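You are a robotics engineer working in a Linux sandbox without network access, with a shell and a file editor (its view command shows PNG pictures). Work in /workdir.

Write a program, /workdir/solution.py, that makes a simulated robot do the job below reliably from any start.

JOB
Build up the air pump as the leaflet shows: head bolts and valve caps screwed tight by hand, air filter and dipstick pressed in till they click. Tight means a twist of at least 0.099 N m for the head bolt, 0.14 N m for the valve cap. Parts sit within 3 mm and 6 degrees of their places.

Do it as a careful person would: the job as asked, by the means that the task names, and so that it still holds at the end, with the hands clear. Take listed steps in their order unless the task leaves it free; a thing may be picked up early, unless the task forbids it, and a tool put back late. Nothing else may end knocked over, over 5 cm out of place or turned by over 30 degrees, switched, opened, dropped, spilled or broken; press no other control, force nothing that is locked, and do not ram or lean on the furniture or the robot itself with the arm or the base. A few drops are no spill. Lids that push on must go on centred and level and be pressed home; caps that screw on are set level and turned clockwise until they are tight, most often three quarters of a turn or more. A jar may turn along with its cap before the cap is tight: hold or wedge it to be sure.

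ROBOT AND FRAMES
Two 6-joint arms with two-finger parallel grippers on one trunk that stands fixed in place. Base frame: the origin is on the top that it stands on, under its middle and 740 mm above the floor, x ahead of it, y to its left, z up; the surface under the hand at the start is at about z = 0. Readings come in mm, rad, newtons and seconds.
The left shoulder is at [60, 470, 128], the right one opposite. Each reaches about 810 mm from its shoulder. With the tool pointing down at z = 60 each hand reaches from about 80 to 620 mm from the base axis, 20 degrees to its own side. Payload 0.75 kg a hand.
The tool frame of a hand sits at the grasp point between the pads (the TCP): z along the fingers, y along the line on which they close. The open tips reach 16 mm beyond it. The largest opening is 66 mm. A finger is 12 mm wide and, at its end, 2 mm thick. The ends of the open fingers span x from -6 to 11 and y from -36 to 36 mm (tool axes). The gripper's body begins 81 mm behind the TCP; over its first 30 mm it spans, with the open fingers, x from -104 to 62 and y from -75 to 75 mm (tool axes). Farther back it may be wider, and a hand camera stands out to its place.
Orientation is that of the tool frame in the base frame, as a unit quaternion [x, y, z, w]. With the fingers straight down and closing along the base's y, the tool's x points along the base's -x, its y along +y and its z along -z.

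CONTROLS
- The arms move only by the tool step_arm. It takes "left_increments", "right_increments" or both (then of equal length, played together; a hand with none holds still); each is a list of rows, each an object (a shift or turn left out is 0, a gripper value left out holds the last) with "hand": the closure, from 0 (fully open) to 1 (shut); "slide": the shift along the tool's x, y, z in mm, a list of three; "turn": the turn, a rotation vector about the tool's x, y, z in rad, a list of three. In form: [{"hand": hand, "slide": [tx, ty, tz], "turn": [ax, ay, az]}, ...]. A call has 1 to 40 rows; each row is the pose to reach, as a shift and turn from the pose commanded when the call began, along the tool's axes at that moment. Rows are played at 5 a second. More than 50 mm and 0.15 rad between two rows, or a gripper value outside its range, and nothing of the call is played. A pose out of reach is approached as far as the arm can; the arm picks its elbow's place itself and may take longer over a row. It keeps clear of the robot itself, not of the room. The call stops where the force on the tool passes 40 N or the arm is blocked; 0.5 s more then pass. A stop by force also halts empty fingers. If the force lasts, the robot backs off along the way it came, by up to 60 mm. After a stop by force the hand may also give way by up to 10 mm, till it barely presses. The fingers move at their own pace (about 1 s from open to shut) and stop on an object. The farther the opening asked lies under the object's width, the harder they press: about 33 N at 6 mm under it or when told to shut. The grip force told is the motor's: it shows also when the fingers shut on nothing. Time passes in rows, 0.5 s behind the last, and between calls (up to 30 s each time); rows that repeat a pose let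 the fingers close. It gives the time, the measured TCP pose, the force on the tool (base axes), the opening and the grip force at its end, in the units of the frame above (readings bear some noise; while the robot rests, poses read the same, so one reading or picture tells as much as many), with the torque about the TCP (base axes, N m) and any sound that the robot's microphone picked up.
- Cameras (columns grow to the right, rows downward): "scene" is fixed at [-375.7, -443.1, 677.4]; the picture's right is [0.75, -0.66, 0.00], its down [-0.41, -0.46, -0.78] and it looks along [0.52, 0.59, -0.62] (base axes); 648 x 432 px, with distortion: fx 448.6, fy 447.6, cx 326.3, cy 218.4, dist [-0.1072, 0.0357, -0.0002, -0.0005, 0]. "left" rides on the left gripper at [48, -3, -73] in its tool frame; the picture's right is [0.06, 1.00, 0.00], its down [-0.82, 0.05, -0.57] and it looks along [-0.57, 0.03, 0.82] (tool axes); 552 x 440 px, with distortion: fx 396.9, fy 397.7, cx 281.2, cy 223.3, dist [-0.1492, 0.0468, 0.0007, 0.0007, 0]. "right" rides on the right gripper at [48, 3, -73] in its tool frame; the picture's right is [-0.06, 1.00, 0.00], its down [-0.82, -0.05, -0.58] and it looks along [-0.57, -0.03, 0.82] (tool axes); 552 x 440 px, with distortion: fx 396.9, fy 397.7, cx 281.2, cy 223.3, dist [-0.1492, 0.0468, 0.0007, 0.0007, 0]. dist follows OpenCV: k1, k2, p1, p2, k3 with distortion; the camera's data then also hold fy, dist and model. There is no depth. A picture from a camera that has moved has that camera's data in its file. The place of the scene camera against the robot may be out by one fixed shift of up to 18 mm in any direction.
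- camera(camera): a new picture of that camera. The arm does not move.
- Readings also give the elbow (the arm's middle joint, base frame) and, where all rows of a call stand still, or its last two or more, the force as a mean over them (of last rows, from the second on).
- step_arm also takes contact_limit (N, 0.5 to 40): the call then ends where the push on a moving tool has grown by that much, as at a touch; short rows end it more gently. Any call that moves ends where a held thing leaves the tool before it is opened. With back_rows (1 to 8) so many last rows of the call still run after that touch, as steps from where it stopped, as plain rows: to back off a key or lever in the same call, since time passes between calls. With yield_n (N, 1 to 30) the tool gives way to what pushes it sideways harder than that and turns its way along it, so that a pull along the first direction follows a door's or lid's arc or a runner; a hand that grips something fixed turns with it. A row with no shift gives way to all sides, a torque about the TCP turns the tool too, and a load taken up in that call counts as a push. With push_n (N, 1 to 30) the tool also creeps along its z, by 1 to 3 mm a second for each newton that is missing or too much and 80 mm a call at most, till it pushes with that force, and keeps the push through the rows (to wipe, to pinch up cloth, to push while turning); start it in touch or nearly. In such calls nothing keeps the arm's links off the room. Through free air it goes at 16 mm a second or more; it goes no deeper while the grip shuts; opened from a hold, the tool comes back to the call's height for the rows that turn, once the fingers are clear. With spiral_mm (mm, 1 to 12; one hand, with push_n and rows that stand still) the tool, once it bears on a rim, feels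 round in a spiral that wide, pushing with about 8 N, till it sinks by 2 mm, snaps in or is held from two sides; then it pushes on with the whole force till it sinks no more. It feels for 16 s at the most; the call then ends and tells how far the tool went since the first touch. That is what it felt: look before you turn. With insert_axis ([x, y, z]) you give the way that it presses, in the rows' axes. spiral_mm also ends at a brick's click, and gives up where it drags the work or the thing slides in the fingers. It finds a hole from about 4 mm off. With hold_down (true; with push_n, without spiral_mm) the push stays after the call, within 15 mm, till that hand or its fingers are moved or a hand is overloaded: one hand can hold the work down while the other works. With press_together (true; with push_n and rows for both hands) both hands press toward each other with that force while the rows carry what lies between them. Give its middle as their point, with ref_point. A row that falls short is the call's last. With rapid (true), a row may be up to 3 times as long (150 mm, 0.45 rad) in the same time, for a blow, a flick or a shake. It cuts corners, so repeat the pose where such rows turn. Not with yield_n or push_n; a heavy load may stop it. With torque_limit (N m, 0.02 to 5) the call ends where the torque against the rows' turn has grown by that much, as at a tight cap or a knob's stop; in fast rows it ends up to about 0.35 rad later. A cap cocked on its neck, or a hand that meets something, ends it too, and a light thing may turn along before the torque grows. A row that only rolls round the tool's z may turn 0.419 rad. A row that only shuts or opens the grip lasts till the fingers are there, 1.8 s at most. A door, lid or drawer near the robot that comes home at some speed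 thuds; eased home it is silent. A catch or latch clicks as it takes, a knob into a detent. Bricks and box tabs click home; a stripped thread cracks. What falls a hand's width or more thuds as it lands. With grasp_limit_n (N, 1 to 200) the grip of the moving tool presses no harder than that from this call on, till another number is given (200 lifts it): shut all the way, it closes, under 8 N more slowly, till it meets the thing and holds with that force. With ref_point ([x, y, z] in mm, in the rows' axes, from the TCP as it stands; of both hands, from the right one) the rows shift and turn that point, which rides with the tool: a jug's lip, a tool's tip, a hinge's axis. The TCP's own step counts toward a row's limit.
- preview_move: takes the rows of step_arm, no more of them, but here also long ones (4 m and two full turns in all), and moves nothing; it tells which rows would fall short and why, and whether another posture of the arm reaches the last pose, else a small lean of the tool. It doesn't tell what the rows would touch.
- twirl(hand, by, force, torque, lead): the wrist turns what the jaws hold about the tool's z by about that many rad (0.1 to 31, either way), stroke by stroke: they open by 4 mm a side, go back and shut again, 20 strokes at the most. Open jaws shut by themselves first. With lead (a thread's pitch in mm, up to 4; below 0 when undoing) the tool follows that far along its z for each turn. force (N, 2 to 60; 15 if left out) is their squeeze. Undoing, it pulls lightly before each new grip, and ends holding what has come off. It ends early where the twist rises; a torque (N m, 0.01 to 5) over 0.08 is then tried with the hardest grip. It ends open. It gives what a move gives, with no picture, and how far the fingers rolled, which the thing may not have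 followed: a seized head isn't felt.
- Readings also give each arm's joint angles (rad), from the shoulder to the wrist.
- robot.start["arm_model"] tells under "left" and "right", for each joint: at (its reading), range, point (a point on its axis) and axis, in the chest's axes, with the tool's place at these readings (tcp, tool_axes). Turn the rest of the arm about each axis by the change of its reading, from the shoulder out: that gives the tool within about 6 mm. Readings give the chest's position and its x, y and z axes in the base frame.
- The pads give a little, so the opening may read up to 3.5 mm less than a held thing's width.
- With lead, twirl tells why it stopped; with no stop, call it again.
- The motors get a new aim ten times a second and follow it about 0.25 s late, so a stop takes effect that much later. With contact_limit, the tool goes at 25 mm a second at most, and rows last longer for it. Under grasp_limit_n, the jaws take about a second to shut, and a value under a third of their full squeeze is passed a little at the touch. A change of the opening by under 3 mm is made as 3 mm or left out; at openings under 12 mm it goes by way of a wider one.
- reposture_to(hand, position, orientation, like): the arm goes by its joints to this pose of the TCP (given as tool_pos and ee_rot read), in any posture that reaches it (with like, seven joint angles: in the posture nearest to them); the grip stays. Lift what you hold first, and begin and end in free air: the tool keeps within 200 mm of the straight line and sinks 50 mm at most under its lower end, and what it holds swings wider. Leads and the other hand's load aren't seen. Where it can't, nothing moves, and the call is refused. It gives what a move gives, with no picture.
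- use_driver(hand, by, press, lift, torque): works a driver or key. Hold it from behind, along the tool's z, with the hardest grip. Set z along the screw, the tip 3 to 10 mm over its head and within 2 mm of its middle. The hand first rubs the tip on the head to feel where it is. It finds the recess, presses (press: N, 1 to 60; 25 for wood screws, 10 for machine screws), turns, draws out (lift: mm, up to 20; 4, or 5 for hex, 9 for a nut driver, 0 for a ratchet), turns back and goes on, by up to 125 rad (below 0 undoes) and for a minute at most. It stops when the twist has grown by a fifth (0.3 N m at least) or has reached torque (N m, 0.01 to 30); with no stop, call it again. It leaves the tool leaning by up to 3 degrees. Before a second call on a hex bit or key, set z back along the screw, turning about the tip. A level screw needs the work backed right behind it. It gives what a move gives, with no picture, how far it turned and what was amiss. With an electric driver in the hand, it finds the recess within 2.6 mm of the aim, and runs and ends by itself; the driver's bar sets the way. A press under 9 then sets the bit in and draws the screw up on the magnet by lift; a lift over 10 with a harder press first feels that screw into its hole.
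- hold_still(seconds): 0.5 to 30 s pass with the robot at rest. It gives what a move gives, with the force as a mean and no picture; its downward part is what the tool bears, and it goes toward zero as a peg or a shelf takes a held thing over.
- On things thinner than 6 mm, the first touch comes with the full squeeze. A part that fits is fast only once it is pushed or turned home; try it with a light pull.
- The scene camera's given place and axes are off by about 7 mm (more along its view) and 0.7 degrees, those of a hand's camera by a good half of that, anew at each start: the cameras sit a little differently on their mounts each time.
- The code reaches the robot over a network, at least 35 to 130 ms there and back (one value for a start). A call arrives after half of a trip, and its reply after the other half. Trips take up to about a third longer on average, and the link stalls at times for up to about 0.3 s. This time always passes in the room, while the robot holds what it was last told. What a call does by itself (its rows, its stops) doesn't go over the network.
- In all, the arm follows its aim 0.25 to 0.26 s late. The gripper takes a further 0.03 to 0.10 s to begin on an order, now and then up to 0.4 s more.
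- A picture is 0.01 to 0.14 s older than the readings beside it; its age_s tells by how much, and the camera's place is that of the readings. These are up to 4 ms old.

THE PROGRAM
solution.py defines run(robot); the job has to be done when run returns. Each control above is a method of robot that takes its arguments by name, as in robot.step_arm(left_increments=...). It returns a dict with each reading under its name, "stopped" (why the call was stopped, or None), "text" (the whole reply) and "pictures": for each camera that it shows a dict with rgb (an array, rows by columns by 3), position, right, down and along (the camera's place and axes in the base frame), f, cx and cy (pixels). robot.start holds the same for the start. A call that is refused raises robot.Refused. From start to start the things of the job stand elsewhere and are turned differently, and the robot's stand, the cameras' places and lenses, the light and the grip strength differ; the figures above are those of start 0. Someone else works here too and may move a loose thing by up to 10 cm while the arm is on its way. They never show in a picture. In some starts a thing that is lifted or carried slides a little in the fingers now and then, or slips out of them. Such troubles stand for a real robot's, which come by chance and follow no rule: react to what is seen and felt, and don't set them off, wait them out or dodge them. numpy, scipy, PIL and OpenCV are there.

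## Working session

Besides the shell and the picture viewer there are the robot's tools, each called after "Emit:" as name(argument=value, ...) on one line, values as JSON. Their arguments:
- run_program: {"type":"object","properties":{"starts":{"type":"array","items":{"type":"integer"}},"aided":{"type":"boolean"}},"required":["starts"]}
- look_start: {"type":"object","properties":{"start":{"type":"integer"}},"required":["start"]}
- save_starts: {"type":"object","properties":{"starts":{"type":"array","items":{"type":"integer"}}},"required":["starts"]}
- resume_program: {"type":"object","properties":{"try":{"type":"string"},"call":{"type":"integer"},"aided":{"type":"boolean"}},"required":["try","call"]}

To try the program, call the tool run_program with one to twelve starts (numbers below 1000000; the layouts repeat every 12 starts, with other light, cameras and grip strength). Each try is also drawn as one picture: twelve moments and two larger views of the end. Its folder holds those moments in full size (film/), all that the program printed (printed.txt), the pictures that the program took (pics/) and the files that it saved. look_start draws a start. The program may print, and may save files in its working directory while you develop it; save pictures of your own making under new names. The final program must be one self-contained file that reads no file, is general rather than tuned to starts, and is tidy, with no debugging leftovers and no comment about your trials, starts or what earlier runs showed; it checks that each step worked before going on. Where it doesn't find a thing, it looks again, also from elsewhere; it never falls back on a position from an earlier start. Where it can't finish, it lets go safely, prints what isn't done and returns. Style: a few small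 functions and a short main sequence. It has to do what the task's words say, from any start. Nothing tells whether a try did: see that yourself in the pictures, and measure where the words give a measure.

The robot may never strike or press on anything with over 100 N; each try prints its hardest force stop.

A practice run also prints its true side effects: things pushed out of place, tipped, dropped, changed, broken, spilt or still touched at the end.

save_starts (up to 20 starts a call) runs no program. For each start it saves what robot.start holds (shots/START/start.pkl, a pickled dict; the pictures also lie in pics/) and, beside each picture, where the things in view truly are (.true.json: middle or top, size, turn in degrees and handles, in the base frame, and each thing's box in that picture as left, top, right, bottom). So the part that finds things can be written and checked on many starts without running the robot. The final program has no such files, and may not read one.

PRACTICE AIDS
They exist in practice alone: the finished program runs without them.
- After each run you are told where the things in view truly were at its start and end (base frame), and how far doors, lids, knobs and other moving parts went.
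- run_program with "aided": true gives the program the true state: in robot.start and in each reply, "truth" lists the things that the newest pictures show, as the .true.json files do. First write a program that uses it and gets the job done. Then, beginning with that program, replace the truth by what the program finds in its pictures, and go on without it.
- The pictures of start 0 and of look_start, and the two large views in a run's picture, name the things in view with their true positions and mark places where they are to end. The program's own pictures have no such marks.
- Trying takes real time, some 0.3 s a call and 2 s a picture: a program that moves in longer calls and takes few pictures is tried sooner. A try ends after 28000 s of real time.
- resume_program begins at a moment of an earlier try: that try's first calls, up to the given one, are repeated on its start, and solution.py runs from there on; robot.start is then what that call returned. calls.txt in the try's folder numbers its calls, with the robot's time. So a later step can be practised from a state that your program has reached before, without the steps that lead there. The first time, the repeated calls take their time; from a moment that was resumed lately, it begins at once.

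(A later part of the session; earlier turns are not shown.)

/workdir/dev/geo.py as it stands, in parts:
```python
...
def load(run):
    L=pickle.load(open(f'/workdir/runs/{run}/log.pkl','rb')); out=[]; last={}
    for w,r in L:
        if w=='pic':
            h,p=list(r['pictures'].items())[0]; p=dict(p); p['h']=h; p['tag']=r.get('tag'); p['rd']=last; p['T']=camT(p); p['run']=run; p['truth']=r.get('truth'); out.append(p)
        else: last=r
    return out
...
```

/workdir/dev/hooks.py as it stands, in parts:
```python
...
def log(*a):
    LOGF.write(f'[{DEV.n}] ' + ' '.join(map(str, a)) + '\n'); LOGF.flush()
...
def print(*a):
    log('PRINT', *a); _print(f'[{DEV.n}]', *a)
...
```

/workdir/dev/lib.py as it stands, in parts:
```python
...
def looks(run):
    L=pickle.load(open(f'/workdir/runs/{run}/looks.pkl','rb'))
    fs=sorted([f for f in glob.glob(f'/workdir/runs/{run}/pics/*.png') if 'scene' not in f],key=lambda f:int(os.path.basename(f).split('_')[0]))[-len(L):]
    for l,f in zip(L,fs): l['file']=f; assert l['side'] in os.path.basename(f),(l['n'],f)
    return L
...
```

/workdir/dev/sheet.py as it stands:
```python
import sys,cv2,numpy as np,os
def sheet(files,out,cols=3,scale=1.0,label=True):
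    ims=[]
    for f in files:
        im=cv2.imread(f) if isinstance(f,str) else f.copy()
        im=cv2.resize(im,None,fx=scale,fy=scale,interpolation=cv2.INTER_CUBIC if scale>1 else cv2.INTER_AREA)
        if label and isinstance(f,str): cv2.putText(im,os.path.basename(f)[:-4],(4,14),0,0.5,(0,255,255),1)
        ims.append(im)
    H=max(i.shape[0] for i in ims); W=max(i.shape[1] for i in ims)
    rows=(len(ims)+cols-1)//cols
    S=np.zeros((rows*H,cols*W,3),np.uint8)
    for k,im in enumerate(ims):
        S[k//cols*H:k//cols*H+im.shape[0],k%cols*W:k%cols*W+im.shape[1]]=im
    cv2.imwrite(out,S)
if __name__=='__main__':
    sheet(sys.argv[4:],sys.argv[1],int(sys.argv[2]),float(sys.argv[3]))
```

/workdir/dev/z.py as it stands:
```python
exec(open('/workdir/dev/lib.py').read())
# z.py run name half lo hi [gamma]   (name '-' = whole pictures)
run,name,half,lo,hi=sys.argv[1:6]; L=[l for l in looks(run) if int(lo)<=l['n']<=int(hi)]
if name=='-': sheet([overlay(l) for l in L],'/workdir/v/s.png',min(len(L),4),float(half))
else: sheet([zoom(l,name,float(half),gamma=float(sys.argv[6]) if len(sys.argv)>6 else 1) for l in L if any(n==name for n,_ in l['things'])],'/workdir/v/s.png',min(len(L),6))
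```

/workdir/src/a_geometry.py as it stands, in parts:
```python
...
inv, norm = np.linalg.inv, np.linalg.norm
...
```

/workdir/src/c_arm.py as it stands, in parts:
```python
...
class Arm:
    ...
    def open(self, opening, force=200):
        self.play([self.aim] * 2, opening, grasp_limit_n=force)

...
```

Emit:
run_program(starts=[0,1,4,5,8,11], aided=true)

```text
start 0: the program ran to its end; ended at 853 s after 725 calls; force stops 0; side effects: none; picture: runs/029_start0/film.png
truly, at the start (base frame, mm): piston middle [0.0, 104.0, 17.0], turned -96.0 degrees; piston pin middle [25.0, -100.0, 21.0], turned 1.0 degrees; cylinder barrel middle [24.0, 270.0, 28.0], turned -77.0 degrees; cylinder head middle [148.0, 226.0, 14.0], turned -98.0 degrees; brass valve middle [27.0, -173.0, 7.0], turned -67.0 degrees; valve spring middle [75.0, -56.0, 8.0], turned -68.0 degrees; brass valve middle [103.0, -141.0, 7.0], turned -115.0 degrees; valve spring middle [48.0, -248.0, 8.0], turned -115.0 degrees; head bolt middle [210.0, -131.0, 57.0], turned -90.0 degrees; head bolt middle [210.0, -167.0, 57.0], turned -90.0 degrees; head bolt middle [210.0, -203.0, 57.0], turned -90.0 degrees; head bolt middle [210.0, -239.0, 57.0], turned -90.0 degrees; valve cap middle [244.0, -33.0, 11.0], turned -55.0 degrees; valve cap middle [120.0, -198.0, 11.0], turned -68.0 degrees; air filter middle [220.0, 336.0, 50.0], turned -90.0 degrees; dipstick middle [220.0, 274.0, 26.0], turned -90.0 degrees
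truly, at the end (base frame, mm): piston middle [155.0, 50.0, 82.0], turned 90.0 degrees; cylinder barrel middle [70.0, 300.0, 28.0], turned -77.0 degrees; cylinder head middle [148.0, 226.0, 14.0], turned -98.0 degrees; brass valve middle [27.0, -173.0, 7.0], turned -67.0 degrees; valve spring middle [75.0, -56.0, 8.0], turned -68.0 degrees; brass valve middle [103.0, -141.0, 7.0], turned -115.0 degrees; valve spring middle [48.0, -248.0, 8.0], turned -115.0 degrees; head bolt middle [210.0, -131.0, 57.0], turned -90.0 degrees; head bolt middle [210.0, -167.0, 57.0], turned -90.0 degrees; head bolt middle [210.0, -203.0, 57.0], turned -90.0 degrees; head bolt middle [210.0, -239.0, 57.0], turned -90.0 degrees; valve cap middle [244.0, -33.0, 11.0], turned -55.0 degrees; valve cap middle [120.0, -198.0, 11.0], turned -68.0 degrees; air filter middle [220.0, 336.0, 50.0], turned -90.0 degrees; dipstick middle [220.0, 274.0, 26.0], turned -90.0 degrees; crankcase middle [147.0, 50.0, 46.0], turned -90.0 degrees
[347] fit_barrel: the pump does not show
[417] fit_barrel: the pump does not show
[487] fit_barrel: the pump does not show
[533] fit_barrel: the barrel is not where it was
[632] fit_barrel: the pump does not show
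[702] fit_barrel: the pump does not show
[725] Stopped: the pump does not show. Not done: fit_barrel, fit_head, set_bolt, set_bolt, set_bolt, set_bolt, screw_bolt, screw_bolt, screw_bolt, screw_bolt, fit_valve, fit_valve, fit_spring, fit_spring, set_cap, set_cap, screw_cap, screw_cap, fit_filter, fit_dipstick

start 1: the program ran to its end; ended at 1893 s after 1628 calls; force stops 0; side effects: none; picture: runs/029_start1/film.png
truly, at the start (base frame, mm): piston middle [42.0, 112.0, 17.0], turned -60.0 degrees; piston pin middle [25.0, -100.0, 21.0], turned 1.0 degrees; cylinder barrel middle [12.0, 293.0, 28.0], turned -80.0 degrees; cylinder head middle [134.0, 206.0, 14.0], turned -96.0 degrees; brass valve middle [138.0, -248.0, 7.0], turned -97.0 degrees; valve spring middle [145.0, -107.0, 8.0], turned -125.0 degrees; brass valve middle [-7.0, -262.0, 7.0], turned -84.0 degrees; valve spring middle [-9.0, -183.0, 8.0], turned -92.0 degrees; head bolt middle [210.0, -131.0, 57.0], turned -90.0 degrees; head bolt middle [210.0, -167.0, 57.0], turned -90.0 degrees; head bolt middle [210.0, -203.0, 57.0], turned -90.0 degrees; head bolt middle [210.0, -239.0, 57.0], turned -90.0 degrees; valve cap middle [98.0, -99.0, 11.0], turned -107.0 degrees; valve cap middle [245.0, -46.0, 11.0], turned -88.0 degrees; air filter middle [220.0, 336.0, 50.0], turned -90.0 degrees; dipstick middle [220.0, 274.0, 26.0], turned -90.0 degrees
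truly, at the end (base frame, mm): piston middle [155.0, 50.0, 82.0], turned -90.0 degrees; cylinder barrel middle [155.0, 50.0, 86.0], turned -90.0 degrees; cylinder head middle [138.0, 202.0, 14.0], turned -97.0 degrees; brass valve middle [138.0, -248.0, 7.0], turned -97.0 degrees; valve spring middle [145.0, -107.0, 8.0], turned -125.0 degrees; brass valve middle [-7.0, -262.0, 7.0], turned -84.0 degrees; valve spring middle [-9.0, -183.0, 8.0], turned -92.0 degrees; head bolt middle [210.0, -131.0, 57.0], turned -90.0 degrees; head bolt middle [210.0, -167.0, 57.0], turned -90.0 degrees; head bolt middle [210.0, -203.0, 57.0], turned -90.0 degrees; head bolt middle [210.0, -239.0, 57.0], turned -90.0 degrees; valve cap middle [98.0, -99.0, 11.0], turned -107.0 degrees; valve cap middle [245.0, -46.0, 11.0], turned -88.0 degrees; crankcase middle [147.0, 51.0, 46.0], turned -90.0 degrees; leaflet middle [448.0, 3.0, 133.0], turned -76.0 degrees; wood block middle [542.0, -428.0, 20.0], turned -87.0 degrees
[229] fit_piston: not found: head bolt
[395] fit_piston: not found: head bolt
[561] fit_piston: not found: head bolt
[727] fit_piston: not found: head bolt
[893] fit_piston: not found: head bolt
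[1255] fit_head: the pump does not show
[1325] fit_head: the pump does not show
[1394] fit_head: the pump does not show
[1465] fit_head: the pump does not show
[1535] fit_head: the pump does not show
[1605] fit_head: the pump does not show
[1628] Stopped: the pump does not show. Not done: fit_head, set_bolt, set_bolt, set_bolt, set_bolt, screw_bolt, screw_bolt, screw_bolt, screw_bolt, fit_valve, fit_valve, fit_spring, fit_spring, set_cap, set_cap, screw_cap, screw_cap, fit_filter, fit_dipstick

start 4: the program ran to its end; ended at 978 s after 822 calls; force stops 0; side effects: none; picture: runs/029_start4/film.png
truly, at the start (base frame, mm): piston middle [13.0, 221.0, 17.0], turned -71.0 degrees; piston pin middle [25.0, -100.0, 21.0], turned 1.0 degrees; cylinder barrel middle [25.0, 309.0, 28.0], turned -107.0 degrees; cylinder head middle [109.0, 264.0, 14.0], turned -91.0 degrees; brass valve middle [-17.0, -173.0, 7.0], turned -64.0 degrees; valve spring middle [-36.0, -74.0, 8.0], turned -71.0 degrees; brass valve middle [127.0, -260.0, 7.0], turned -71.0 degrees; valve spring middle [31.0, -226.0, 8.0], turned -65.0 degrees; head bolt middle [210.0, -131.0, 57.0], turned -90.0 degrees; head bolt middle [210.0, -167.0, 57.0], turned -90.0 degrees; head bolt middle [210.0, -203.0, 57.0], turned -90.0 degrees; head bolt middle [210.0, -239.0, 57.0], turned -90.0 degrees; valve cap middle [203.0, -52.0, 11.0], turned -75.0 degrees; valve cap middle [147.0, -129.0, 11.0], turned -100.0 degrees; air filter middle [220.0, 336.0, 50.0], turned -90.0 degrees; dipstick middle [220.0, 274.0, 26.0], turned -90.0 degrees
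truly, at the end (base frame, mm): piston middle [155.0, 50.0, 82.0], turned -90.0 degrees; cylinder barrel middle [155.0, 50.0, 86.0], turned -90.0 degrees; cylinder head middle [126.0, 175.0, 14.0], turned -90.0 degrees; brass valve middle [-17.0, -173.0, 7.0], turned -64.0 degrees; valve spring middle [-36.0, -74.0, 8.0], turned -71.0 degrees; brass valve middle [127.0, -260.0, 7.0], turned -71.0 degrees; valve spring middle [31.0, -226.0, 8.0], turned -65.0 degrees; head bolt middle [210.0, -131.0, 57.0], turned -90.0 degrees; head bolt middle [210.0, -167.0, 57.0], turned -90.0 degrees; head bolt middle [210.0, -203.0, 57.0], turned -90.0 degrees; head bolt middle [210.0, -239.0, 57.0], turned -90.0 degrees; valve cap middle [203.0, -52.0, 11.0], turned -75.0 degrees; valve cap middle [147.0, -129.0, 11.0], turned -100.0 degrees; air filter middle [220.0, 336.0, 50.0], turned -90.0 degrees; crankcase middle [147.0, 50.0, 46.0], turned -90.0 degrees; leaflet middle [456.0, -10.0, 133.0], turned -89.0 degrees
[419] fit_head: the pump does not show
[477] fit_head: the left hand was stopped on its way
[577] fit_head: the pump does not show
[651] fit_head: the pump does not show
[725] fit_head: the pump does not show
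[798] fit_head: the pump does not show
[822] Stopped: the pump does not show. Not done: fit_head, set_bolt, set_bolt, set_bolt, set_bolt, screw_bolt, screw_bolt, screw_bolt, screw_bolt, fit_valve, fit_valve, fit_spring, fit_spring, set_cap, set_cap, screw_cap, screw_cap, fit_filter, fit_dipstick

start 5: the program ran to its end; ended at 962 s after 837 calls; force stops 0; side effects: none; picture: runs/029_start5/film.png
truly, at the start (base frame, mm): piston middle [35.0, 173.0, 17.0], turned -91.0 degrees; piston pin middle [25.0, -100.0, 21.0], turned 1.0 degrees; cylinder barrel middle [12.0, 263.0, 28.0], turned -75.0 degrees; cylinder head middle [118.0, 221.0, 14.0], turned -95.0 degrees; brass valve middle [-49.0, -113.0, 7.0], turned -124.0 degrees; valve spring middle [27.0, -192.0, 8.0], turned -75.0 degrees; brass valve middle [104.0, -244.0, 7.0], turned -72.0 degrees; valve spring middle [137.0, -281.0, 8.0], turned -103.0 degrees; head bolt middle [210.0, -131.0, 57.0], turned -90.0 degrees; head bolt middle [210.0, -167.0, 57.0], turned -90.0 degrees; head bolt middle [210.0, -203.0, 57.0], turned -90.0 degrees; head bolt middle [210.0, -239.0, 57.0], turned -90.0 degrees; valve cap middle [255.0, -46.0, 11.0], turned -115.0 degrees; valve cap middle [152.0, -86.0, 11.0], turned -98.0 degrees; air filter middle [220.0, 336.0, 50.0], turned -90.0 degrees; dipstick middle [220.0, 274.0, 26.0], turned -90.0 degrees
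truly, at the end (base frame, mm): piston middle [155.0, 50.0, 82.0], turned -90.0 degrees; cylinder barrel middle [155.0, 50.0, 86.0], turned -90.0 degrees; cylinder head middle [116.0, 217.0, 14.0], turned -94.0 degrees; brass valve middle [-49.0, -113.0, 7.0], turned -124.0 degrees; valve spring middle [27.0, -192.0, 8.0], turned -75.0 degrees; brass valve middle [104.0, -244.0, 7.0], turned -72.0 degrees; valve spring middle [137.0, -281.0, 8.0], turned -103.0 degrees; head bolt middle [210.0, -131.0, 57.0], turned -90.0 degrees; head bolt middle [210.0, -167.0, 57.0], turned -90.0 degrees; head bolt middle [210.0, -203.0, 57.0], turned -90.0 degrees; head bolt middle [210.0, -239.0, 57.0], turned -90.0 degrees; valve cap middle [255.0, -46.0, 11.0], turned -115.0 degrees; valve cap middle [152.0, -86.0, 11.0], turned -98.0 degrees; air filter middle [220.0, 336.0, 50.0], turned -90.0 degrees; dipstick middle [220.0, 274.0, 26.0], turned -90.0 degrees; crankcase middle [147.0, 50.0, 46.0], turned -90.0 degrees
[468] fit_head: the pump does not show
[536] fit_head: the pump does not show
[605] fit_head: the pump does not show
[675] fit_head: the pump does not show
[744] fit_head: the pump does not show
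[813] fit_head: the pump does not show
[837] Stopped: the pump does not show. Not done: fit_head, set_bolt, set_bolt, set_bolt, set_bolt, screw_bolt, screw_bolt, screw_bolt, screw_bolt, fit_valve, fit_valve, fit_spring, fit_spring, set_cap, set_cap, screw_cap, screw_cap, fit_filter, fit_dipstick

start 8: the program ran to its end; ended at 1137 s after 1024 calls; force stops 0; side effects: none; picture: runs/029_start8/film.png
truly, at the start (base frame, mm): piston middle [43.0, 136.0, 17.0], turned -105.0 degrees; piston pin middle [25.0, -100.0, 21.0], turned 1.0 degrees; cylinder barrel middle [42.0, 276.0, 28.0], turned -84.0 degrees; cylinder head middle [137.0, 233.0, 14.0], turned -94.0 degrees; brass valve middle [-37.0, -109.0, 7.0], turned -93.0 degrees; valve spring middle [88.0, -169.0, 8.0], turned -88.0 degrees; brass valve middle [8.0, -152.0, 7.0], turned -118.0 degrees; valve spring middle [45.0, -237.0, 8.0], turned -61.0 degrees; head bolt middle [210.0, -131.0, 57.0], turned -90.0 degrees; head bolt middle [210.0, -167.0, 57.0], turned -90.0 degrees; head bolt middle [210.0, -203.0, 57.0], turned -90.0 degrees; head bolt middle [210.0, -239.0, 57.0], turned -90.0 degrees; valve cap middle [123.0, -127.0, 11.0], turned -74.0 degrees; valve cap middle [116.0, -221.0, 11.0], turned -91.0 degrees; air filter middle [220.0, 336.0, 50.0], turned -90.0 degrees; dipstick middle [220.0, 274.0, 26.0], turned -90.0 degrees
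truly, at the end (base frame, mm): piston middle [155.0, 50.0, 82.0], turned -90.0 degrees; cylinder head middle [137.0, 233.0, 14.0], turned -94.0 degrees; brass valve middle [-37.0, -109.0, 7.0], turned -93.0 degrees; valve spring middle [88.0, -169.0, 8.0], turned -88.0 degrees; brass valve middle [8.0, -152.0, 7.0], turned -118.0 degrees; valve spring middle [45.0, -237.0, 8.0], turned -61.0 degrees; head bolt middle [210.0, -131.0, 57.0], turned -90.0 degrees; head bolt middle [210.0, -167.0, 57.0], turned -90.0 degrees; head bolt middle [210.0, -203.0, 57.0], turned -90.0 degrees; head bolt middle [210.0, -239.0, 57.0], turned -90.0 degrees; valve cap middle [123.0, -127.0, 11.0], turned -74.0 degrees; valve cap middle [116.0, -221.0, 11.0], turned -91.0 degrees; air filter middle [220.0, 336.0, 50.0], turned -90.0 degrees; dipstick middle [220.0, 274.0, 26.0], turned -90.0 degrees; leaflet middle [395.0, 103.0, 133.0], turned -96.0 degrees; crankcase middle [147.0, 50.0, 46.0], turned -90.0 degrees
[343] fit_barrel: the left hand was stopped on its way
[461] fit_barrel: the barrel is not where it was
[527] fit_barrel: the barrel is not where it was
[692] fit_barrel: not found: barrel
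[857] fit_barrel: not found: barrel
[1022] fit_barrel: not found: barrel
[1024] Stopped: not found: barrel. Not done: fit_barrel, fit_head, set_bolt, set_bolt, set_bolt, set_bolt, screw_bolt, screw_bolt, screw_bolt, screw_bolt, fit_valve, fit_valve, fit_spring, fit_spring, set_cap, set_cap, screw_cap, screw_cap, fit_filter, fit_dipstick

start 11: the program ran to its end; ended at 876 s after 791 calls; force stops 0; side effects: none; picture: runs/029_start11/film.png
truly, at the start (base frame, mm): piston middle [24.0, 106.0, 17.0], turned -114.0 degrees; piston pin middle [25.0, -200.0, 21.0], turned 1.0 degrees; cylinder barrel middle [125.0, 235.0, 28.0], turned -61.0 degrees; cylinder head middle [132.0, 112.0, 14.0], turned -98.0 degrees; brass valve middle [-6.0, -265.0, 7.0], turned -57.0 degrees; valve spring middle [-51.0, -257.0, 8.0], turned -102.0 degrees; brass valve middle [56.0, -235.0, 7.0], turned -114.0 degrees; valve spring middle [12.0, -342.0, 8.0], turned -73.0 degrees; head bolt middle [210.0, -231.0, 57.0], turned -90.0 degrees; head bolt middle [210.0, -267.0, 57.0], turned -90.0 degrees; head bolt middle [210.0, -303.0, 57.0], turned -90.0 degrees; head bolt middle [210.0, -339.0, 57.0], turned -90.0 degrees; valve cap middle [119.0, -204.0, 11.0], turned -81.0 degrees; valve cap middle [145.0, -288.0, 11.0], turned -89.0 degrees; air filter middle [220.0, 236.0, 50.0], turned -90.0 degrees; dipstick middle [220.0, 174.0, 26.0], turned -90.0 degrees
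truly, at the end (base frame, mm): piston middle [155.0, -50.0, 82.0], turned -90.0 degrees; cylinder barrel middle [114.0, 193.0, 40.0], turned -42.0 degrees; cylinder head middle [132.0, 112.0, 14.0], turned -98.0 degrees; brass valve middle [-6.0, -265.0, 7.0], turned -57.0 degrees; valve spring middle [-51.0, -257.0, 8.0], turned -102.0 degrees; brass valve middle [56.0, -235.0, 7.0], turned -114.0 degrees; valve spring middle [12.0, -342.0, 8.0], turned -73.0 degrees; head bolt middle [210.0, -231.0, 57.0], turned -90.0 degrees; head bolt middle [210.0, -267.0, 57.0], turned -90.0 degrees; head bolt middle [210.0, -303.0, 57.0], turned -90.0 degrees; head bolt middle [210.0, -339.0, 57.0], turned -90.0 degrees; valve cap middle [119.0, -204.0, 11.0], turned -81.0 degrees; valve cap middle [145.0, -288.0, 11.0], turned -89.0 degrees; air filter middle [220.0, 236.0, 50.0], turned -90.0 degrees; dipstick middle [220.0, 174.0, 26.0], turned -90.0 degrees; crankcase middle [147.0, -50.0, 46.0], turned -90.0 degrees
[341] fit_barrel: the pump does not show
[412] fit_barrel: the pump does not show
[486] fit_barrel: the pump does not show
[560] fit_barrel: the pump does not show
[624] fit_barrel: the left hand was stopped on its way
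[789] fit_barrel: not found: barrel
[791] Stopped: not found: barrel. Not done: fit_barrel, fit_head, set_bolt, set_bolt, set_bolt, set_bolt, screw_bolt, screw_bolt, screw_bolt, screw_bolt, fit_valve, fit_valve, fit_spring, fit_spring, set_cap, set_cap, screw_cap, screw_cap, fit_filter, fit_dipstick
```

```bash
cd /workdir; for s in 4 8 11; do echo "--- $s"; grep -n "TEXT\|PRINT" runs/029_start$s/log.txt | cut -c1-330 | head -14; done; grep "CAND head bolt" runs/029_start1/log.txt | head -20
```

```text
--- 4
423:[419] PRINT fit_head: the pump does not show
470:[477] TEXT step_arm {} stopped in row 9 (left hand): the held thing left the tool; the commanded pose is now the measured one
472:[477] PRINT fit_head: the left hand was stopped on its way
593:[577] PRINT fit_head: the pump does not show
659:[651] PRINT fit_head: the pump does not show
728:[725] PRINT fit_head: the pump does not show
794:[798] PRINT fit_head: the pump does not show
816:[822] PRINT Stopped: the pump does not show. Not done: fit_head, set_bolt, set_bolt, set_bolt, set_bolt, screw_bolt, screw_bolt, screw_bolt, screw_bolt, fit_valve, fit_valve, fit_spring, fit_spring, set_cap, set_cap, screw_cap, screw_cap, fit_filter, fit_dipstick
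--- 8
313:[343] TEXT step_arm {} stopped in row 11 (left hand): the held thing left the tool; the commanded pose is now the measured one
315:[343] PRINT fit_barrel: the left hand was stopped on its way
469:[461] PRINT fit_barrel: the barrel is not where it was
551:[527] PRINT fit_barrel: the barrel is not where it was
768:[692] PRINT fit_barrel: not found: barrel
985:[857] PRINT fit_barrel: not found: barrel
1202:[1022] PRINT fit_barrel: not found: barrel
1205:[1024] PRINT Stopped: not found: barrel. Not done: fit_barrel, fit_head, set_bolt, set_bolt, set_bolt, set_bolt, screw_bolt, screw_bolt, screw_bolt, screw_bolt, fit_valve, fit_valve, fit_spring, fit_spring, set_cap, set_cap, screw_cap, screw_cap, fit_filter, fit_dipstick
--- 11
330:[341] PRINT fit_barrel: the pump does not show
395:[412] PRINT fit_barrel: the pump does not show
462:[486] PRINT fit_barrel: the pump does not show
530:[560] PRINT fit_barrel: the pump does not show
584:[624] TEXT step_arm {} stopped in row 15 (left hand): the held thing left the tool; the commanded pose is now the measured one
586:[624] PRINT fit_barrel: the left hand was stopped on its way
793:[789] PRINT fit_barrel: not found: barrel
796:[791] PRINT Stopped: not found: barrel. Not done: fit_barrel, fit_head, set_bolt, set_bolt, set_bolt, set_bolt, screw_bolt, screw_bolt, screw_bolt, screw_bolt, fit_valve, fit_valve, fit_spring, fit_spring, set_cap, set_cap, screw_cap, screw_cap, fit_filter, fit_dipstick
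[122] CAND head bolt 0.48@210,-131,5 0.48@211,-130,5 0.46@211,-238,5 0.41@211,-201,5 0.39@152,95,5 0.36@211,-166,5 0.28@151,277,5
[174] CAND head bolt 0.53@211,-201,5 0.46@211,-132,5 0.45@212,-130,5 0.44@211,-203,5 0.41@210,-203,5 0.39@211,-166,5 0.31@152,95,5 0.28@229,369,5 0.26@209,67,5
[229] CAND head bolt 0.46@212,-130,5 0.44@211,-132,5 0.44@211,-203,5 0.39@211,-166,5 0.37@210,-203,5 0.28@229,369,5 0.27@214,266,5 0.26@208,241,5 0.26@152,95,5
[288] CAND head bolt 0.39@153,95,5 0.38@211,-167,5
[340] CAND head bolt 0.45@211,-133,5 0.42@211,-203,5 0.42@211,-203,5 0.40@211,-167,5 0.35@153,95,5 0.25@184,107,5 0.24@33,-125,5 0.22@225,262,5
[395] CAND head bolt 0.45@211,-133,5 0.42@211,-203,5 0.42@211,-203,5 0.40@211,-167,5 0.29@153,95,5 0.26@208,241,5 0.25@184,107,5 0.21@225,262,5 0.21@33,-125,5
[454] CAND head bolt 0.47@211,-132,5 0.40@211,-167,5 0.39@154,95,5 0.27@198,62,5
[506] CAND head bolt 0.47@211,-132,5 0.42@211,-203,5 0.41@211,-167,5 0.37@210,-203,5 0.34@154,95,5 0.30@229,369,5 0.27@185,108,5 0.27@198,62,5 0.23@225,261,5
[561] CAND head bolt 0.47@211,-132,5 0.41@211,-203,5 0.41@211,-167,5 0.37@210,-203,5 0.29@154,95,5 0.29@229,369,5 0.26@185,108,5 0.23@198,62,5 0.23@225,261,5
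[620] CAND head bolt 0.51@211,-131,5 0.40@210,-132,5 0.39@154,95,5 0.37@210,-168,5 0.27@198,63,5 0.22@118,12,5
[672] CAND head bolt 0.56@211,-131,5 0.42@211,-203,5 0.40@210,-132,5 0.40@210,-168,5 0.32@154,95,5 0.30@228,370,5 0.26@198,63,5 0.26@185,109,5 0.24@33,-126,5
[727] CAND head bolt 0.56@211,-131,5 0.42@211,-203,5 0.40@210,-132,5 0.40@210,-168,5 0.28@228,370,5 0.28@154,95,5 0.24@185,109,5 0.24@208,242,5 0.23@198,63,5
[786] CAND head bolt 0.55@211,-131,5 0.39@154,95,5 0.38@211,-167,5 0.23@119,12,5
[838] CAND head bolt 0.59@211,-131,5 0.49@210,-131,5 0.48@211,-132,5 0.45@211,-203,5 0.40@211,-167,5 0.33@154,95,5 0.29@228,370,5 0.26@183,108,5 0.22@119,12,5
[893] CAND head bolt 0.59@211,-131,5 0.49@210,-131,5 0.48@211,-132,5 0.44@211,-203,5 0.41@211,-167,5 0.28@154,95,5 0.28@228,370,5 0.26@214,266,5 0.26@183,108,5
[952] CAND head bolt 0.44@212,-166,5 0.39@211,-166,5 0.37@153,95,5
```

```bash
cd /workdir; awk -F'[][]' '$2>=462 && $2<=480' runs/029_start4/log.txt | cut -c1-200; echo; awk -F'[][]' '$2>=328 && $2<=346' runs/029_start8/log.txt | cut -c1-200; echo; awk -F'[][]' '$2>=610 && $2<=627' runs/029_start11/log.txt | cut -c1-200
```

```text
[462]   track loose head 0.77 moved [ 0.05 -0.08  0.05] at [110.70 262.06  -0.02] r[ 0.02 -0.00 -0.84]
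[463] l 2 tcp [-46.01 210.57  45.02] z [0.23 0.17] yaw -91 lag [ 0.68 -0.66 -0.91] F [ 0.00 -1.00  2.00] M 0.02 w 66.0 0.0
[464] l 3 tcp [-46.13 209.46  34.60] z [ 0.34 -0.06] yaw -91 lag [0.58 0.87 0.40] F [-0.00  0.00  2.00] M 0.02 w 66.0 0.1
[465] l 3 tcp [-46.38 209.45  28.84] z [-0.14 -0.06] yaw -91 lag [ 1.22  0.92 -0.04] F [-0.00 -1.00  2.00] M -0.04 w 66.0 0.0
[466] l 3 tcp [-45.25 210.77  25.05] z [-0.05  0.02] yaw -91 lag [ 0.62 -0.33 -0.17] F [-0.00 -1.00  2.00] M -0.02 w 66.0 0.1
[467] l 3 tcp [-44.90 209.49  22.65] z [-0.04  0.02] yaw -91 lag [ 0.32  0.53 -0.77] F [ 0.00 -0.00  2.00] M -0.00 w 66.0 0.0
[468] l 3 tcp [-44.95 210.02  18.95] z [-0.02  0.03] yaw -91 lag [ 0.34  0.05 -0.07] F [ 0.00 -1.00  2.00] M -0.06 w 66.0 0.0
[469]   track loose head 0.72 moved [-0.06  0.10  0.10] at [110.69 262.09  -0.02] r[ 0.02 -0.00 -0.83]
[470] l 2 tcp [-44.82 210.38  18.27] z [-0.28  0.12] yaw -91 lag [-0.11 -0.81  0.47] F [-1.00  2.00  6.00] M -0.02 w 57.9 33.1
[471] l 3 head [-44.56 214.71   7.07] z [-0.16 -0.84] yaw -91 lag [-0.30 -1.20  3.00] F [ 1.00 -1.00 -6.00] M 0.00 w 57.9 33.0
[472] l 3 head [-44.49 214.02  16.42] z [-0.13 -0.50] yaw -91 lag [-0.50 -1.25  2.79] F [-0.00  1.00 -7.00] M -0.01 w 57.9 32.8
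[473] l 3 head [-45.36 213.73  22.39] z [-0.11 -0.34] yaw -91 lag [ 0.30 -1.26  2.24] F [ 1.00 -1.00 -6.00] M -0.05 w 57.9 32.5
[474] l 3 head [-45.42 213.39  26.58] z [-0.10 -0.34] yaw -91 lag [ 0.52 -1.02  2.04] F [ 0.00  0.00 -7.00] M -0.02 w 57.9 33.0
[475] l 3 head [-45.21 213.22  30.55] z [-0.25 -0.17] yaw -91 lag [ 0.58 -0.92  1.68] F [-0.00 -0.00 -6.00] M -0.06 w 57.9 33.4
[477] TEXT step_arm {} stopped in row 9 (left hand): the held thing left the tool; the commanded pose is now the measured one
[477] l 13 head [-11.24  65.03 134.41] z [ 0.27 -0.13] yaw -90 lag [0.00 0.00 0.00] F [-1.00  0.00 -0.00] M -0.01 w 0.0 22.3
[477] PRINT fit_head: the left hand was stopped on its way
[478] r 1 tcp [  70.24 -450.07  257.79] z [-0.30  1.23] yaw 32 lag [0.00 0.30 0.50] F [-0.00  0.00  1.00] M -0.05 w 66.0 0.1
[479] l 1 head [-11.25  65.13 134.41] z [ 0.27 -0.13] yaw -90 lag [ 0.00 -0.10  0.00] F [-1.00 -1.00 -0.00] M -0.01 w 0.0 22.4

[328] l 3 tcp [-112.47  222.27   55.93] z [ 0.03 -0.04] yaw -84 lag [-0.74  0.82 -0.91] F [-0.00 -0.00  2.00] M 0.03 w 66.0 0.1
[329] l 3 tcp [-112.38  222.62   51.73] z [-0.10 -0.05] yaw -84 lag [-0.74  0.49 -0.68] F [-0.00  1.00  2.00] M 0.03 w 66.0 0.1
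[330] l 3 tcp [-111.71  222.50   49.12] z [-0.09 -0.05] yaw -84 lag [-1.36  0.59 -1.08] F [-0.00  0.00  3.00] M 0.02 w 66.0 0.1
[331] l 3 tcp [-111.94  222.38   45.60] z [-0.07 -0.05] yaw -84 lag [-1.48  0.69 -0.58] F [ 0.00 -0.00  2.00] M 0.04 w 66.0 0.1
[332]   track loose barrel 0.65 moved [0.11 0.13 0.12] at [ 43.43 275.32  -0.01] r[0.02 0.00 5.59]
[333] l 1 tcp [-112.78  223.41   44.97] z [0.01 0.16] yaw -84 lag [ 0.43 -0.94  0.79] F [ 0.00  1.00 -1.00] M 0.02 w 66.0 0.2
[334] l 1 tcp [-113.90  222.95   45.57] z [0.08 0.09] yaw -85 lag [ 1.60 -0.98  0.92] F [ 0.00 -0.00 -3.00] M 0.00 w 66.0 0.1
[335] l 1 tcp [-113.17  221.93   46.18] z [ 0.01 -0.01] yaw -85 lag [ 1.77 -0.21  0.62] F [-0.00  0.00 -2.00] M -0.05 w 66.0 0.1
[336] l 2 tcp [-112.65  221.63   46.59] z [ 0.01 -0.17] yaw -85 lag [1.27 0.09 0.22] F [ 1.00 -2.00  0.00] M -0.03 w 57.6 28.1
[337] l 3 barrel [-113.03  228.45    7.32] z [-0.02 -0.11] yaw -85 lag [-0.20 -2.20  2.70] F [ 0.00  0.00 -5.00] M -0.05 w 57.6 27.4
[338] l 3 barrel [-113.28  227.17   17.95] z [ 0.11 -0.19] yaw -85 lag [-0.20 -2.00  1.18] F [-1.00 -0.00 -5.00] M -0.02 w 57.6 27.6
[339] l 3 barrel [-112.68  225.35   22.06] z [ 0.05 -0.27] yaw -85 lag [-0.80 -0.50  1.91] F [ 0.00 -0.00 -6.00] M -0.01 w 57.6 28.5
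[340] l 3 barrel [-112.77  225.88   25.26] z [ 0.07 -0.28] yaw -85 lag [-0.91 -0.56  2.71] F [ 1.00 -0.00 -6.00] M -0.01 w 57.6 28.3
[341] l 3 barrel [-113.52  226.14   29.98] z [ 0.17 -0.20] yaw -85 lag [-0.40 -0.73  2.01] F [ 0.00 -1.00 -5.00] M 0.00 w 57.6 28.3
[343] TEXT step_arm {} stopped in row 11 (left hand): the held thing left the tool; the commanded pose is now the measured one
[343] l 14 barrel [-18.40  28.33 130.03] z [0.11 0.15] yaw -90 lag [0.00 0.00 0.00] F [ 0.00 -1.00 -0.00] M -0.04 w 0.0 21.3
[343] PRINT fit_barrel: the left hand was stopped on its way
[344] r 1 tcp [  76.96 -448.27  260.92] z [-1.04  1.81] yaw 30 lag [ 0.50  0.10 -1.10] F [2.00 1.00 2.00] M -0.00 w 65.8 0.1
[345] l 1 barrel [-18.40  28.33 130.03] z [0.11 0.15] yaw -90 lag [0.00 0.00 0.00] F [-0.00 -2.00  1.00] M -0.03 w 0.0 20.8

[610] l 3 tcp [-30.40 272.59  61.71] z [-0.19 -0.09] yaw -151 lag [-0.55  0.49 -1.35] F [ 0.00 -1.00  2.00] M -0.00 w 65.9 0.1
[611] l 3 tcp [-30.76 272.49  55.29] z [-0.23 -0.10] yaw -151 lag [-0.77  0.59 -1.26] F [-0.00 -0.00  2.00] M -0.04 w 65.9 0.0
[612] l 3 tcp [-31.61 273.59  52.29] z [-0.28 -0.01] yaw -150 lag [-0.18 -0.51 -2.00] F [ 1.00 -0.00  1.00] M 0.01 w 65.9 0.1
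[613] l 3 tcp [-31.25 271.65  49.00] z [-0.14 -0.22] yaw -150 lag [-0.67  0.96 -1.70] F [ 0.00 -1.00  1.00] M 0.05 w 65.9 0.1
[614] l 3 tcp [-31.22 272.36  46.10] z [-0.16 -0.22] yaw -150 lag [-0.77  0.68 -1.80] F [ 0.00 -1.00  3.00] M -0.00 w 65.9 0.0
[615]   track loose barrel 0.74 moved [-0.07 -0.19  0.30] at [131.15 223.96  -0.04] r[ 0.01  0.00 29.43]
[616] l 2 tcp [-31.18 272.86  45.42] z [-0.20 -0.04] yaw -150 lag [-0.86 -0.91  0.54] F [ 0.00 -1.00  6.00] M 0.01 w 57.8 28.9
[617] l 3 barrel [-28.57 275.68   7.91] z [-0.27 -0.65] yaw -150 lag [ 0.60 -0.80  2.10] F [-0.00 -0.00 -6.00] M -0.03 w 57.8 29.1
[618] l 3 barrel [-28.34 275.41  16.00] z [-0.27 -0.42] yaw -151 lag [ 0.57 -0.98  2.82] F [ 0.00  0.00 -5.00] M 0.03 w 57.8 28.9
[619] l 3 barrel [-29.12 275.25  22.45] z [-0.05 -0.04] yaw -151 lag [ 1.27 -1.30  1.91] F [-0.00 -1.00 -6.00] M 0.00 w 57.8 28.7
[620] l 3 barrel [-28.49 275.06  25.34] z [-0.02 -0.26] yaw -150 lag [ 0.98 -1.22  3.01] F [ 0.00 -0.00 -5.00] M -0.03 w 57.8 28.8
[621] l 3 barrel [-28.77 274.57  29.72] z [ 0.03 -0.13] yaw -150 lag [ 1.28 -0.90  2.61] F [ 1.00 -0.00 -5.00] M 0.00 w 57.8 28.8
[624] TEXT step_arm {} stopped in row 15 (left hand): the held thing left the tool; the commanded pose is now the measured one
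[624] l 22 barrel [-21.08 212.77  84.80] z [0.05 0.09] yaw -115 lag [0.00 0.00 0.00] F [-0.00 -2.00  1.00] M -0.01 w 0.0 21.1
[624] PRINT fit_barrel: the left hand was stopped on its way
[625] r 1 tcp [  70.63 -348.73  256.59] z [-0.82  1.03] yaw 31 lag [-0.40 -0.50  1.70] F [-1.00 -1.00  2.00] M -0.03 w 65.9 0.0
[626] l 1 barrel [-21.07 212.87  84.80] z [0.05 0.09] yaw -115 lag [ 0.00 -0.10  0.00] F [ 0.00 -2.00  0.00] M -0.00 w 0.0 21.6
```

View /workdir/runs/029_start8/film.png

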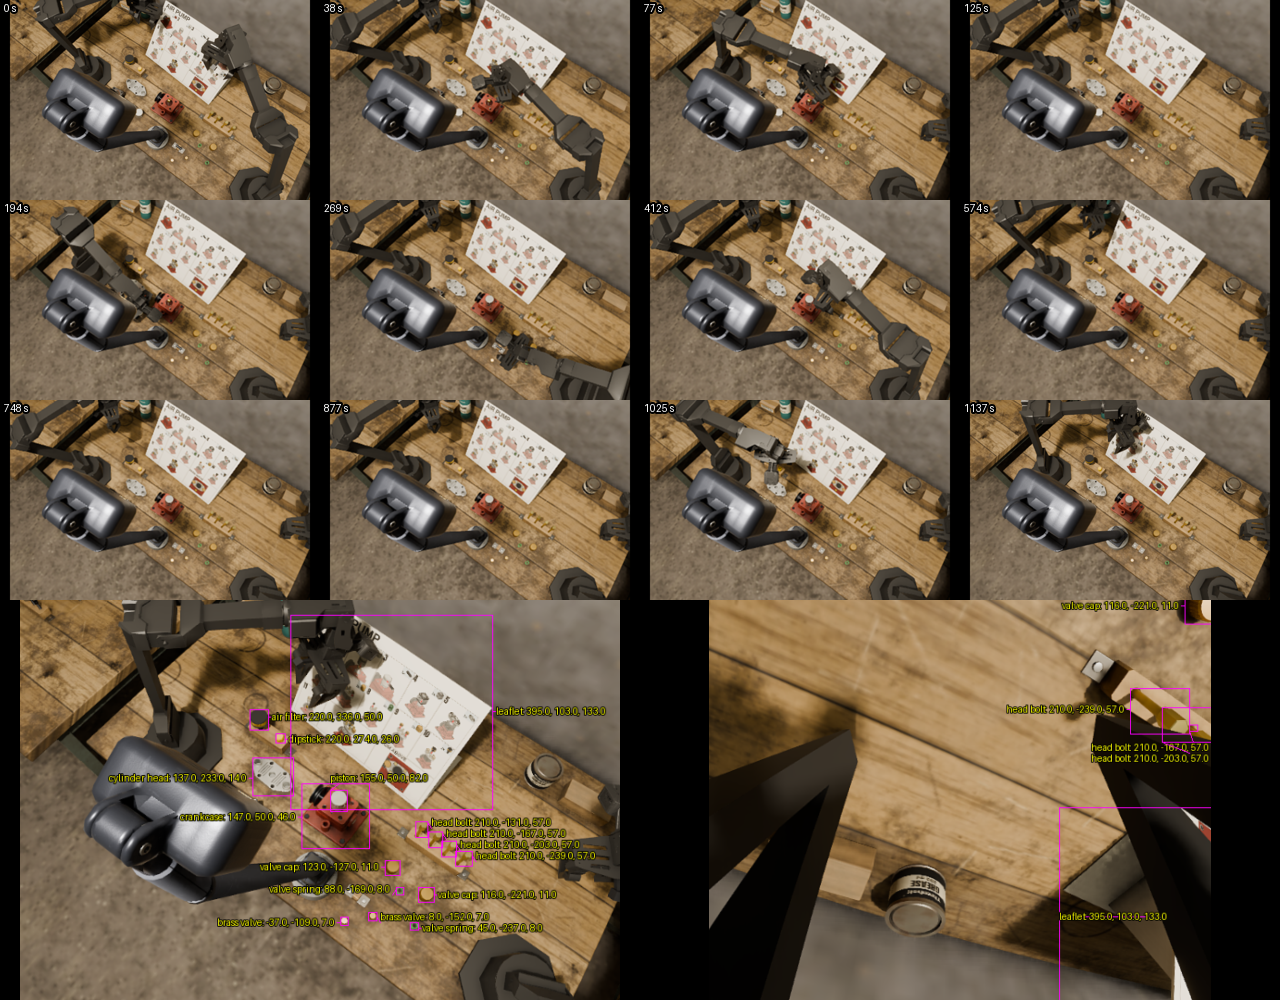

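View /workdir/runs/029_start11/film.png

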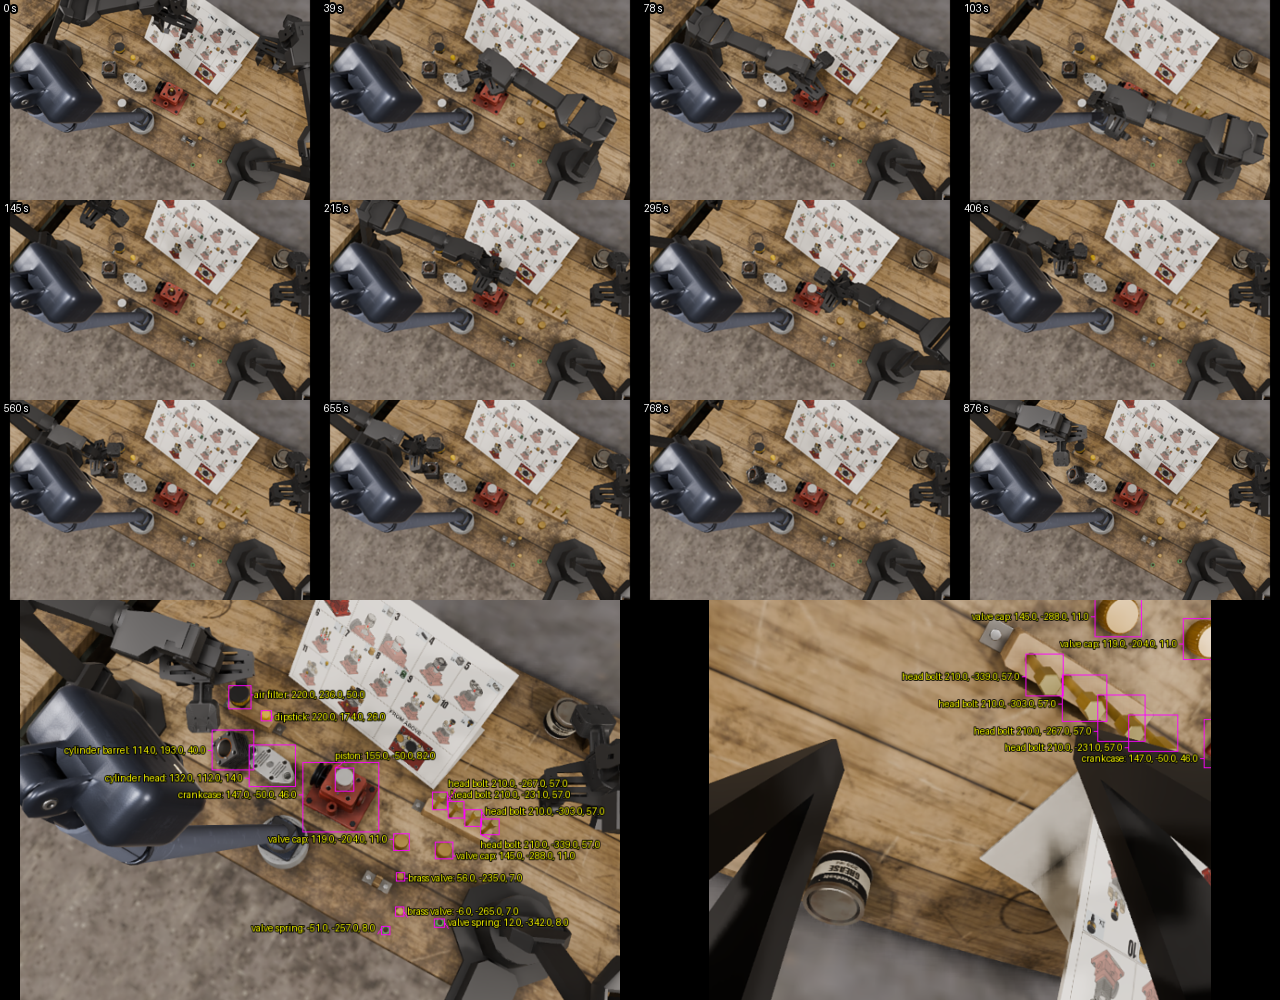

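```bash
cd /workdir; cat > dev/m2.py <<'EOF'
import re,sys,glob,collections,numpy as np
for f in sorted(sum((glob.glob(f'/workdir/runs/{a}*/log.txt') for a in sys.argv[1:]),[])):
    seq=[];held=None
    for l in open(f):
        m=re.match(r'\[(\d+)\] [lr] \d+ ([a-z ]+) \[',l)
        if m:
            n=None if m[2]=='tcp' else m[2]
            if n and n!=held: seq.append(n.split()[-1][:4])
            held=n
        if 'left the tool' in l: seq[-1]+='!OUT'
        if 'thud' in l and seq: seq[-1]+='!thud'
        m=re.match(r'\[(\d+)\]   track held ([a-z ]+) (\d\.\d\d) moved \[(.*?)\]',l)
        if m and seq:
            d=np.linalg.norm(np.array(m[4].split(),float))
            if d>2.5: seq[-1]+=f'~{d:.0f}'
    print(f.split('/')[-2],len(seq),' '.join(seq))
EOF
python3 dev/m2.py 02
python3 - <<'EOF'
import pickle
for s,lo in ((8,343),(11,624),(4,477)):
    L=pickle.load(open(f'/workdir/runs/029_start{s}/looks.pkl','rb'))
    for l in L:
        if l['n']>lo:
            t=[o for o in l['truth'] if o['name']==('cylinder barrel' if s!=4 else 'cylinder head')]
            if t: print(s,l['n'],t); break
EOF
```

```text
020_start1 0 
020_start2 0 
020_start3 0 
020_start4 0 
021_start1 0 
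021_start4 0 
022_start0 1 valv
023_start0 6 valv valv spri spri cap cap
024_start0 2 filt dips
025_start0 0 
025_start1 0 
025_start10 0 
025_start11 0 
025_start2 0 
025_start3 0 
025_start4 0 
025_start5 0 
025_start6 0 
025_start7 0 
025_start8 0 
025_start9 0 
027_start11 4 pist pin barr head
027_start7 1 pist
028_start0 14 pist pin barr head bolt bolt bolt bolt valv valv spri spri cap cap!OUT
028_start11 8 pist pin barr head bolt bolt bolt bolt
028_start3 16 pist pin barr head bolt bolt bolt bolt!OUT!OUT!OUT!OUT!OUT!OUT valv valv!thud valv valv valv valv valv valv
028_start7 10 pist pin barr head bolt bolt bolt bolt valv valv
029_start0 12 pist pin barr barr barr barr barr barr barr barr barr barr
029_start1 15 pist pin barr head head head head head head head head head head head head
029_start11 12 pist pin~3 barr barr barr barr barr barr barr barr barr!OUT barr
029_start4 15 pist pin barr head head head!OUT head head head head head head head head head
029_start5 15 pist pin barr head head head head head head head head head head head head
029_start8 4 pist pin barr!OUT barr
8 351 [{'name': 'cylinder barrel', 'centre': [16.0, 207.0, 28.0], 'size': [58.0, 58.0, 56.0], 'yaw': -138.0, 'tilt': 168, 'foot_top_z': [-6.0, 61.0]}]
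11 632 [{'name': 'cylinder barrel', 'centre': [114.0, 193.0, 40.0], 'size': [58.0, 58.0, 56.0], 'yaw': -42.0, 'tilt': 36, 'foot_top_z': [0.0, 79.0]}]
4 485 [{'name': 'cylinder head', 'centre': [123.0, 180.0, 14.0], 'size': [124.0, 58.0, 28.0], 'yaw': -91.0, 'tilt': 0, 'foot_top_z': [0.0, 28.0]}]
```

```bash
cd /workdir; cat dev/lib.py; python3 dev/z.py 029_start8 - 0.6 346 530
```

```text
import sys,pickle,json,glob,time,os
for _f in sorted(glob.glob('/workdir/src/*.py')): exec(compile(open(_f).read(),_f,'exec'))
np.set_printoptions(linewidth=200,precision=2,suppress=True)
sys.path.insert(0,'/workdir/dev')
from sheet import sheet
def load_pic(f):
    d=json.load(open(f[:-4]+'.json')); d['rgb']=cv2.imread(f)[...,::-1].copy(); return Picture(d)
def looks(run):
    L=pickle.load(open(f'/workdir/runs/{run}/looks.pkl','rb'))
    fs=sorted([f for f in glob.glob(f'/workdir/runs/{run}/pics/*.png') if 'scene' not in f],key=lambda f:int(os.path.basename(f).split('_')[0]))[-len(L):]
    for l,f in zip(L,fs): l['file']=f; assert l['side'] in os.path.basename(f),(l['n'],f)
    return L
def crop(pic,cam,point,half,size=250,edges=None,T=None,shape=None):
    P=carry(inv(cam),[point]); uv=pic.project(P)[0]; r=half*400/P[0,2]; k=size/2/r
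    M=np.array([[-k,0,size/2+k*uv[0]],[0,-k,size/2+k*uv[1]]])
    im=cv2.warpAffine(pic.rgb[...,::-1],M,(size,size),flags=cv2.INTER_CUBIC)
    if shape is not None:
        pts,px,_=pic.outline(carry_edges(inv(cam)@T,shape.edges)); B=inv(inv(cam)@T)
        for p in px[~shape.hides(B[:3,3],carry(B,pts))]: cv2.circle(im,tuple(int(round(c*4)) for c in M@np.r_[p,1]),4,(255,255,0),-1,cv2.LINE_AA,2)
    return im
def overlay(l,names=None,k=1):
    pic=load_pic(l['file']); im=cv2.resize(pic.rgb[...,::-1],None,fx=k,fy=k,interpolation=cv2.INTER_CUBIC)
    for n,T in l['things']:
        sh=SHAPES.get(n) if n else finger_shape(l['opening'])
        if not len(sh.edges) or (names is not None and n not in names): continue
        R=inv(l['cam'])@T; pts,px,_=pic.outline(carry_edges(R,sh.edges)); ok=pic.inside(pts,px)&~sh.hides(inv(R)[:3,3],carry(inv(R),pts))
        for p in px[ok]: cv2.circle(im,tuple(int(round(c)) for c in ((p+.5)*k-.5)*4),3,(255,255,0),-1,cv2.LINE_AA,2)
    cv2.putText(im,str(l['n']),(3,14),0,.5,(0,255,255)); return im
def zoom(l,name,half,size=300,near=None,gamma=1):
    c=[T for n,T in l['things'] if n==name]
    T=min(c,key=lambda T:norm(T[:3,3]-(l['tool'][:3,3] if near is None else near)))
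    pic=load_pic(l['file']); pic.rgb=(255*(pic.rgb/255)**gamma).astype(np.uint8)
    im=crop(pic,l['cam'],carry(T,SHAPES[name].middle),half,size,T=T,shape=SHAPES[name]); cv2.putText(im,str(l['n']),(3,14),0,.5,(0,255,255)); return im
```

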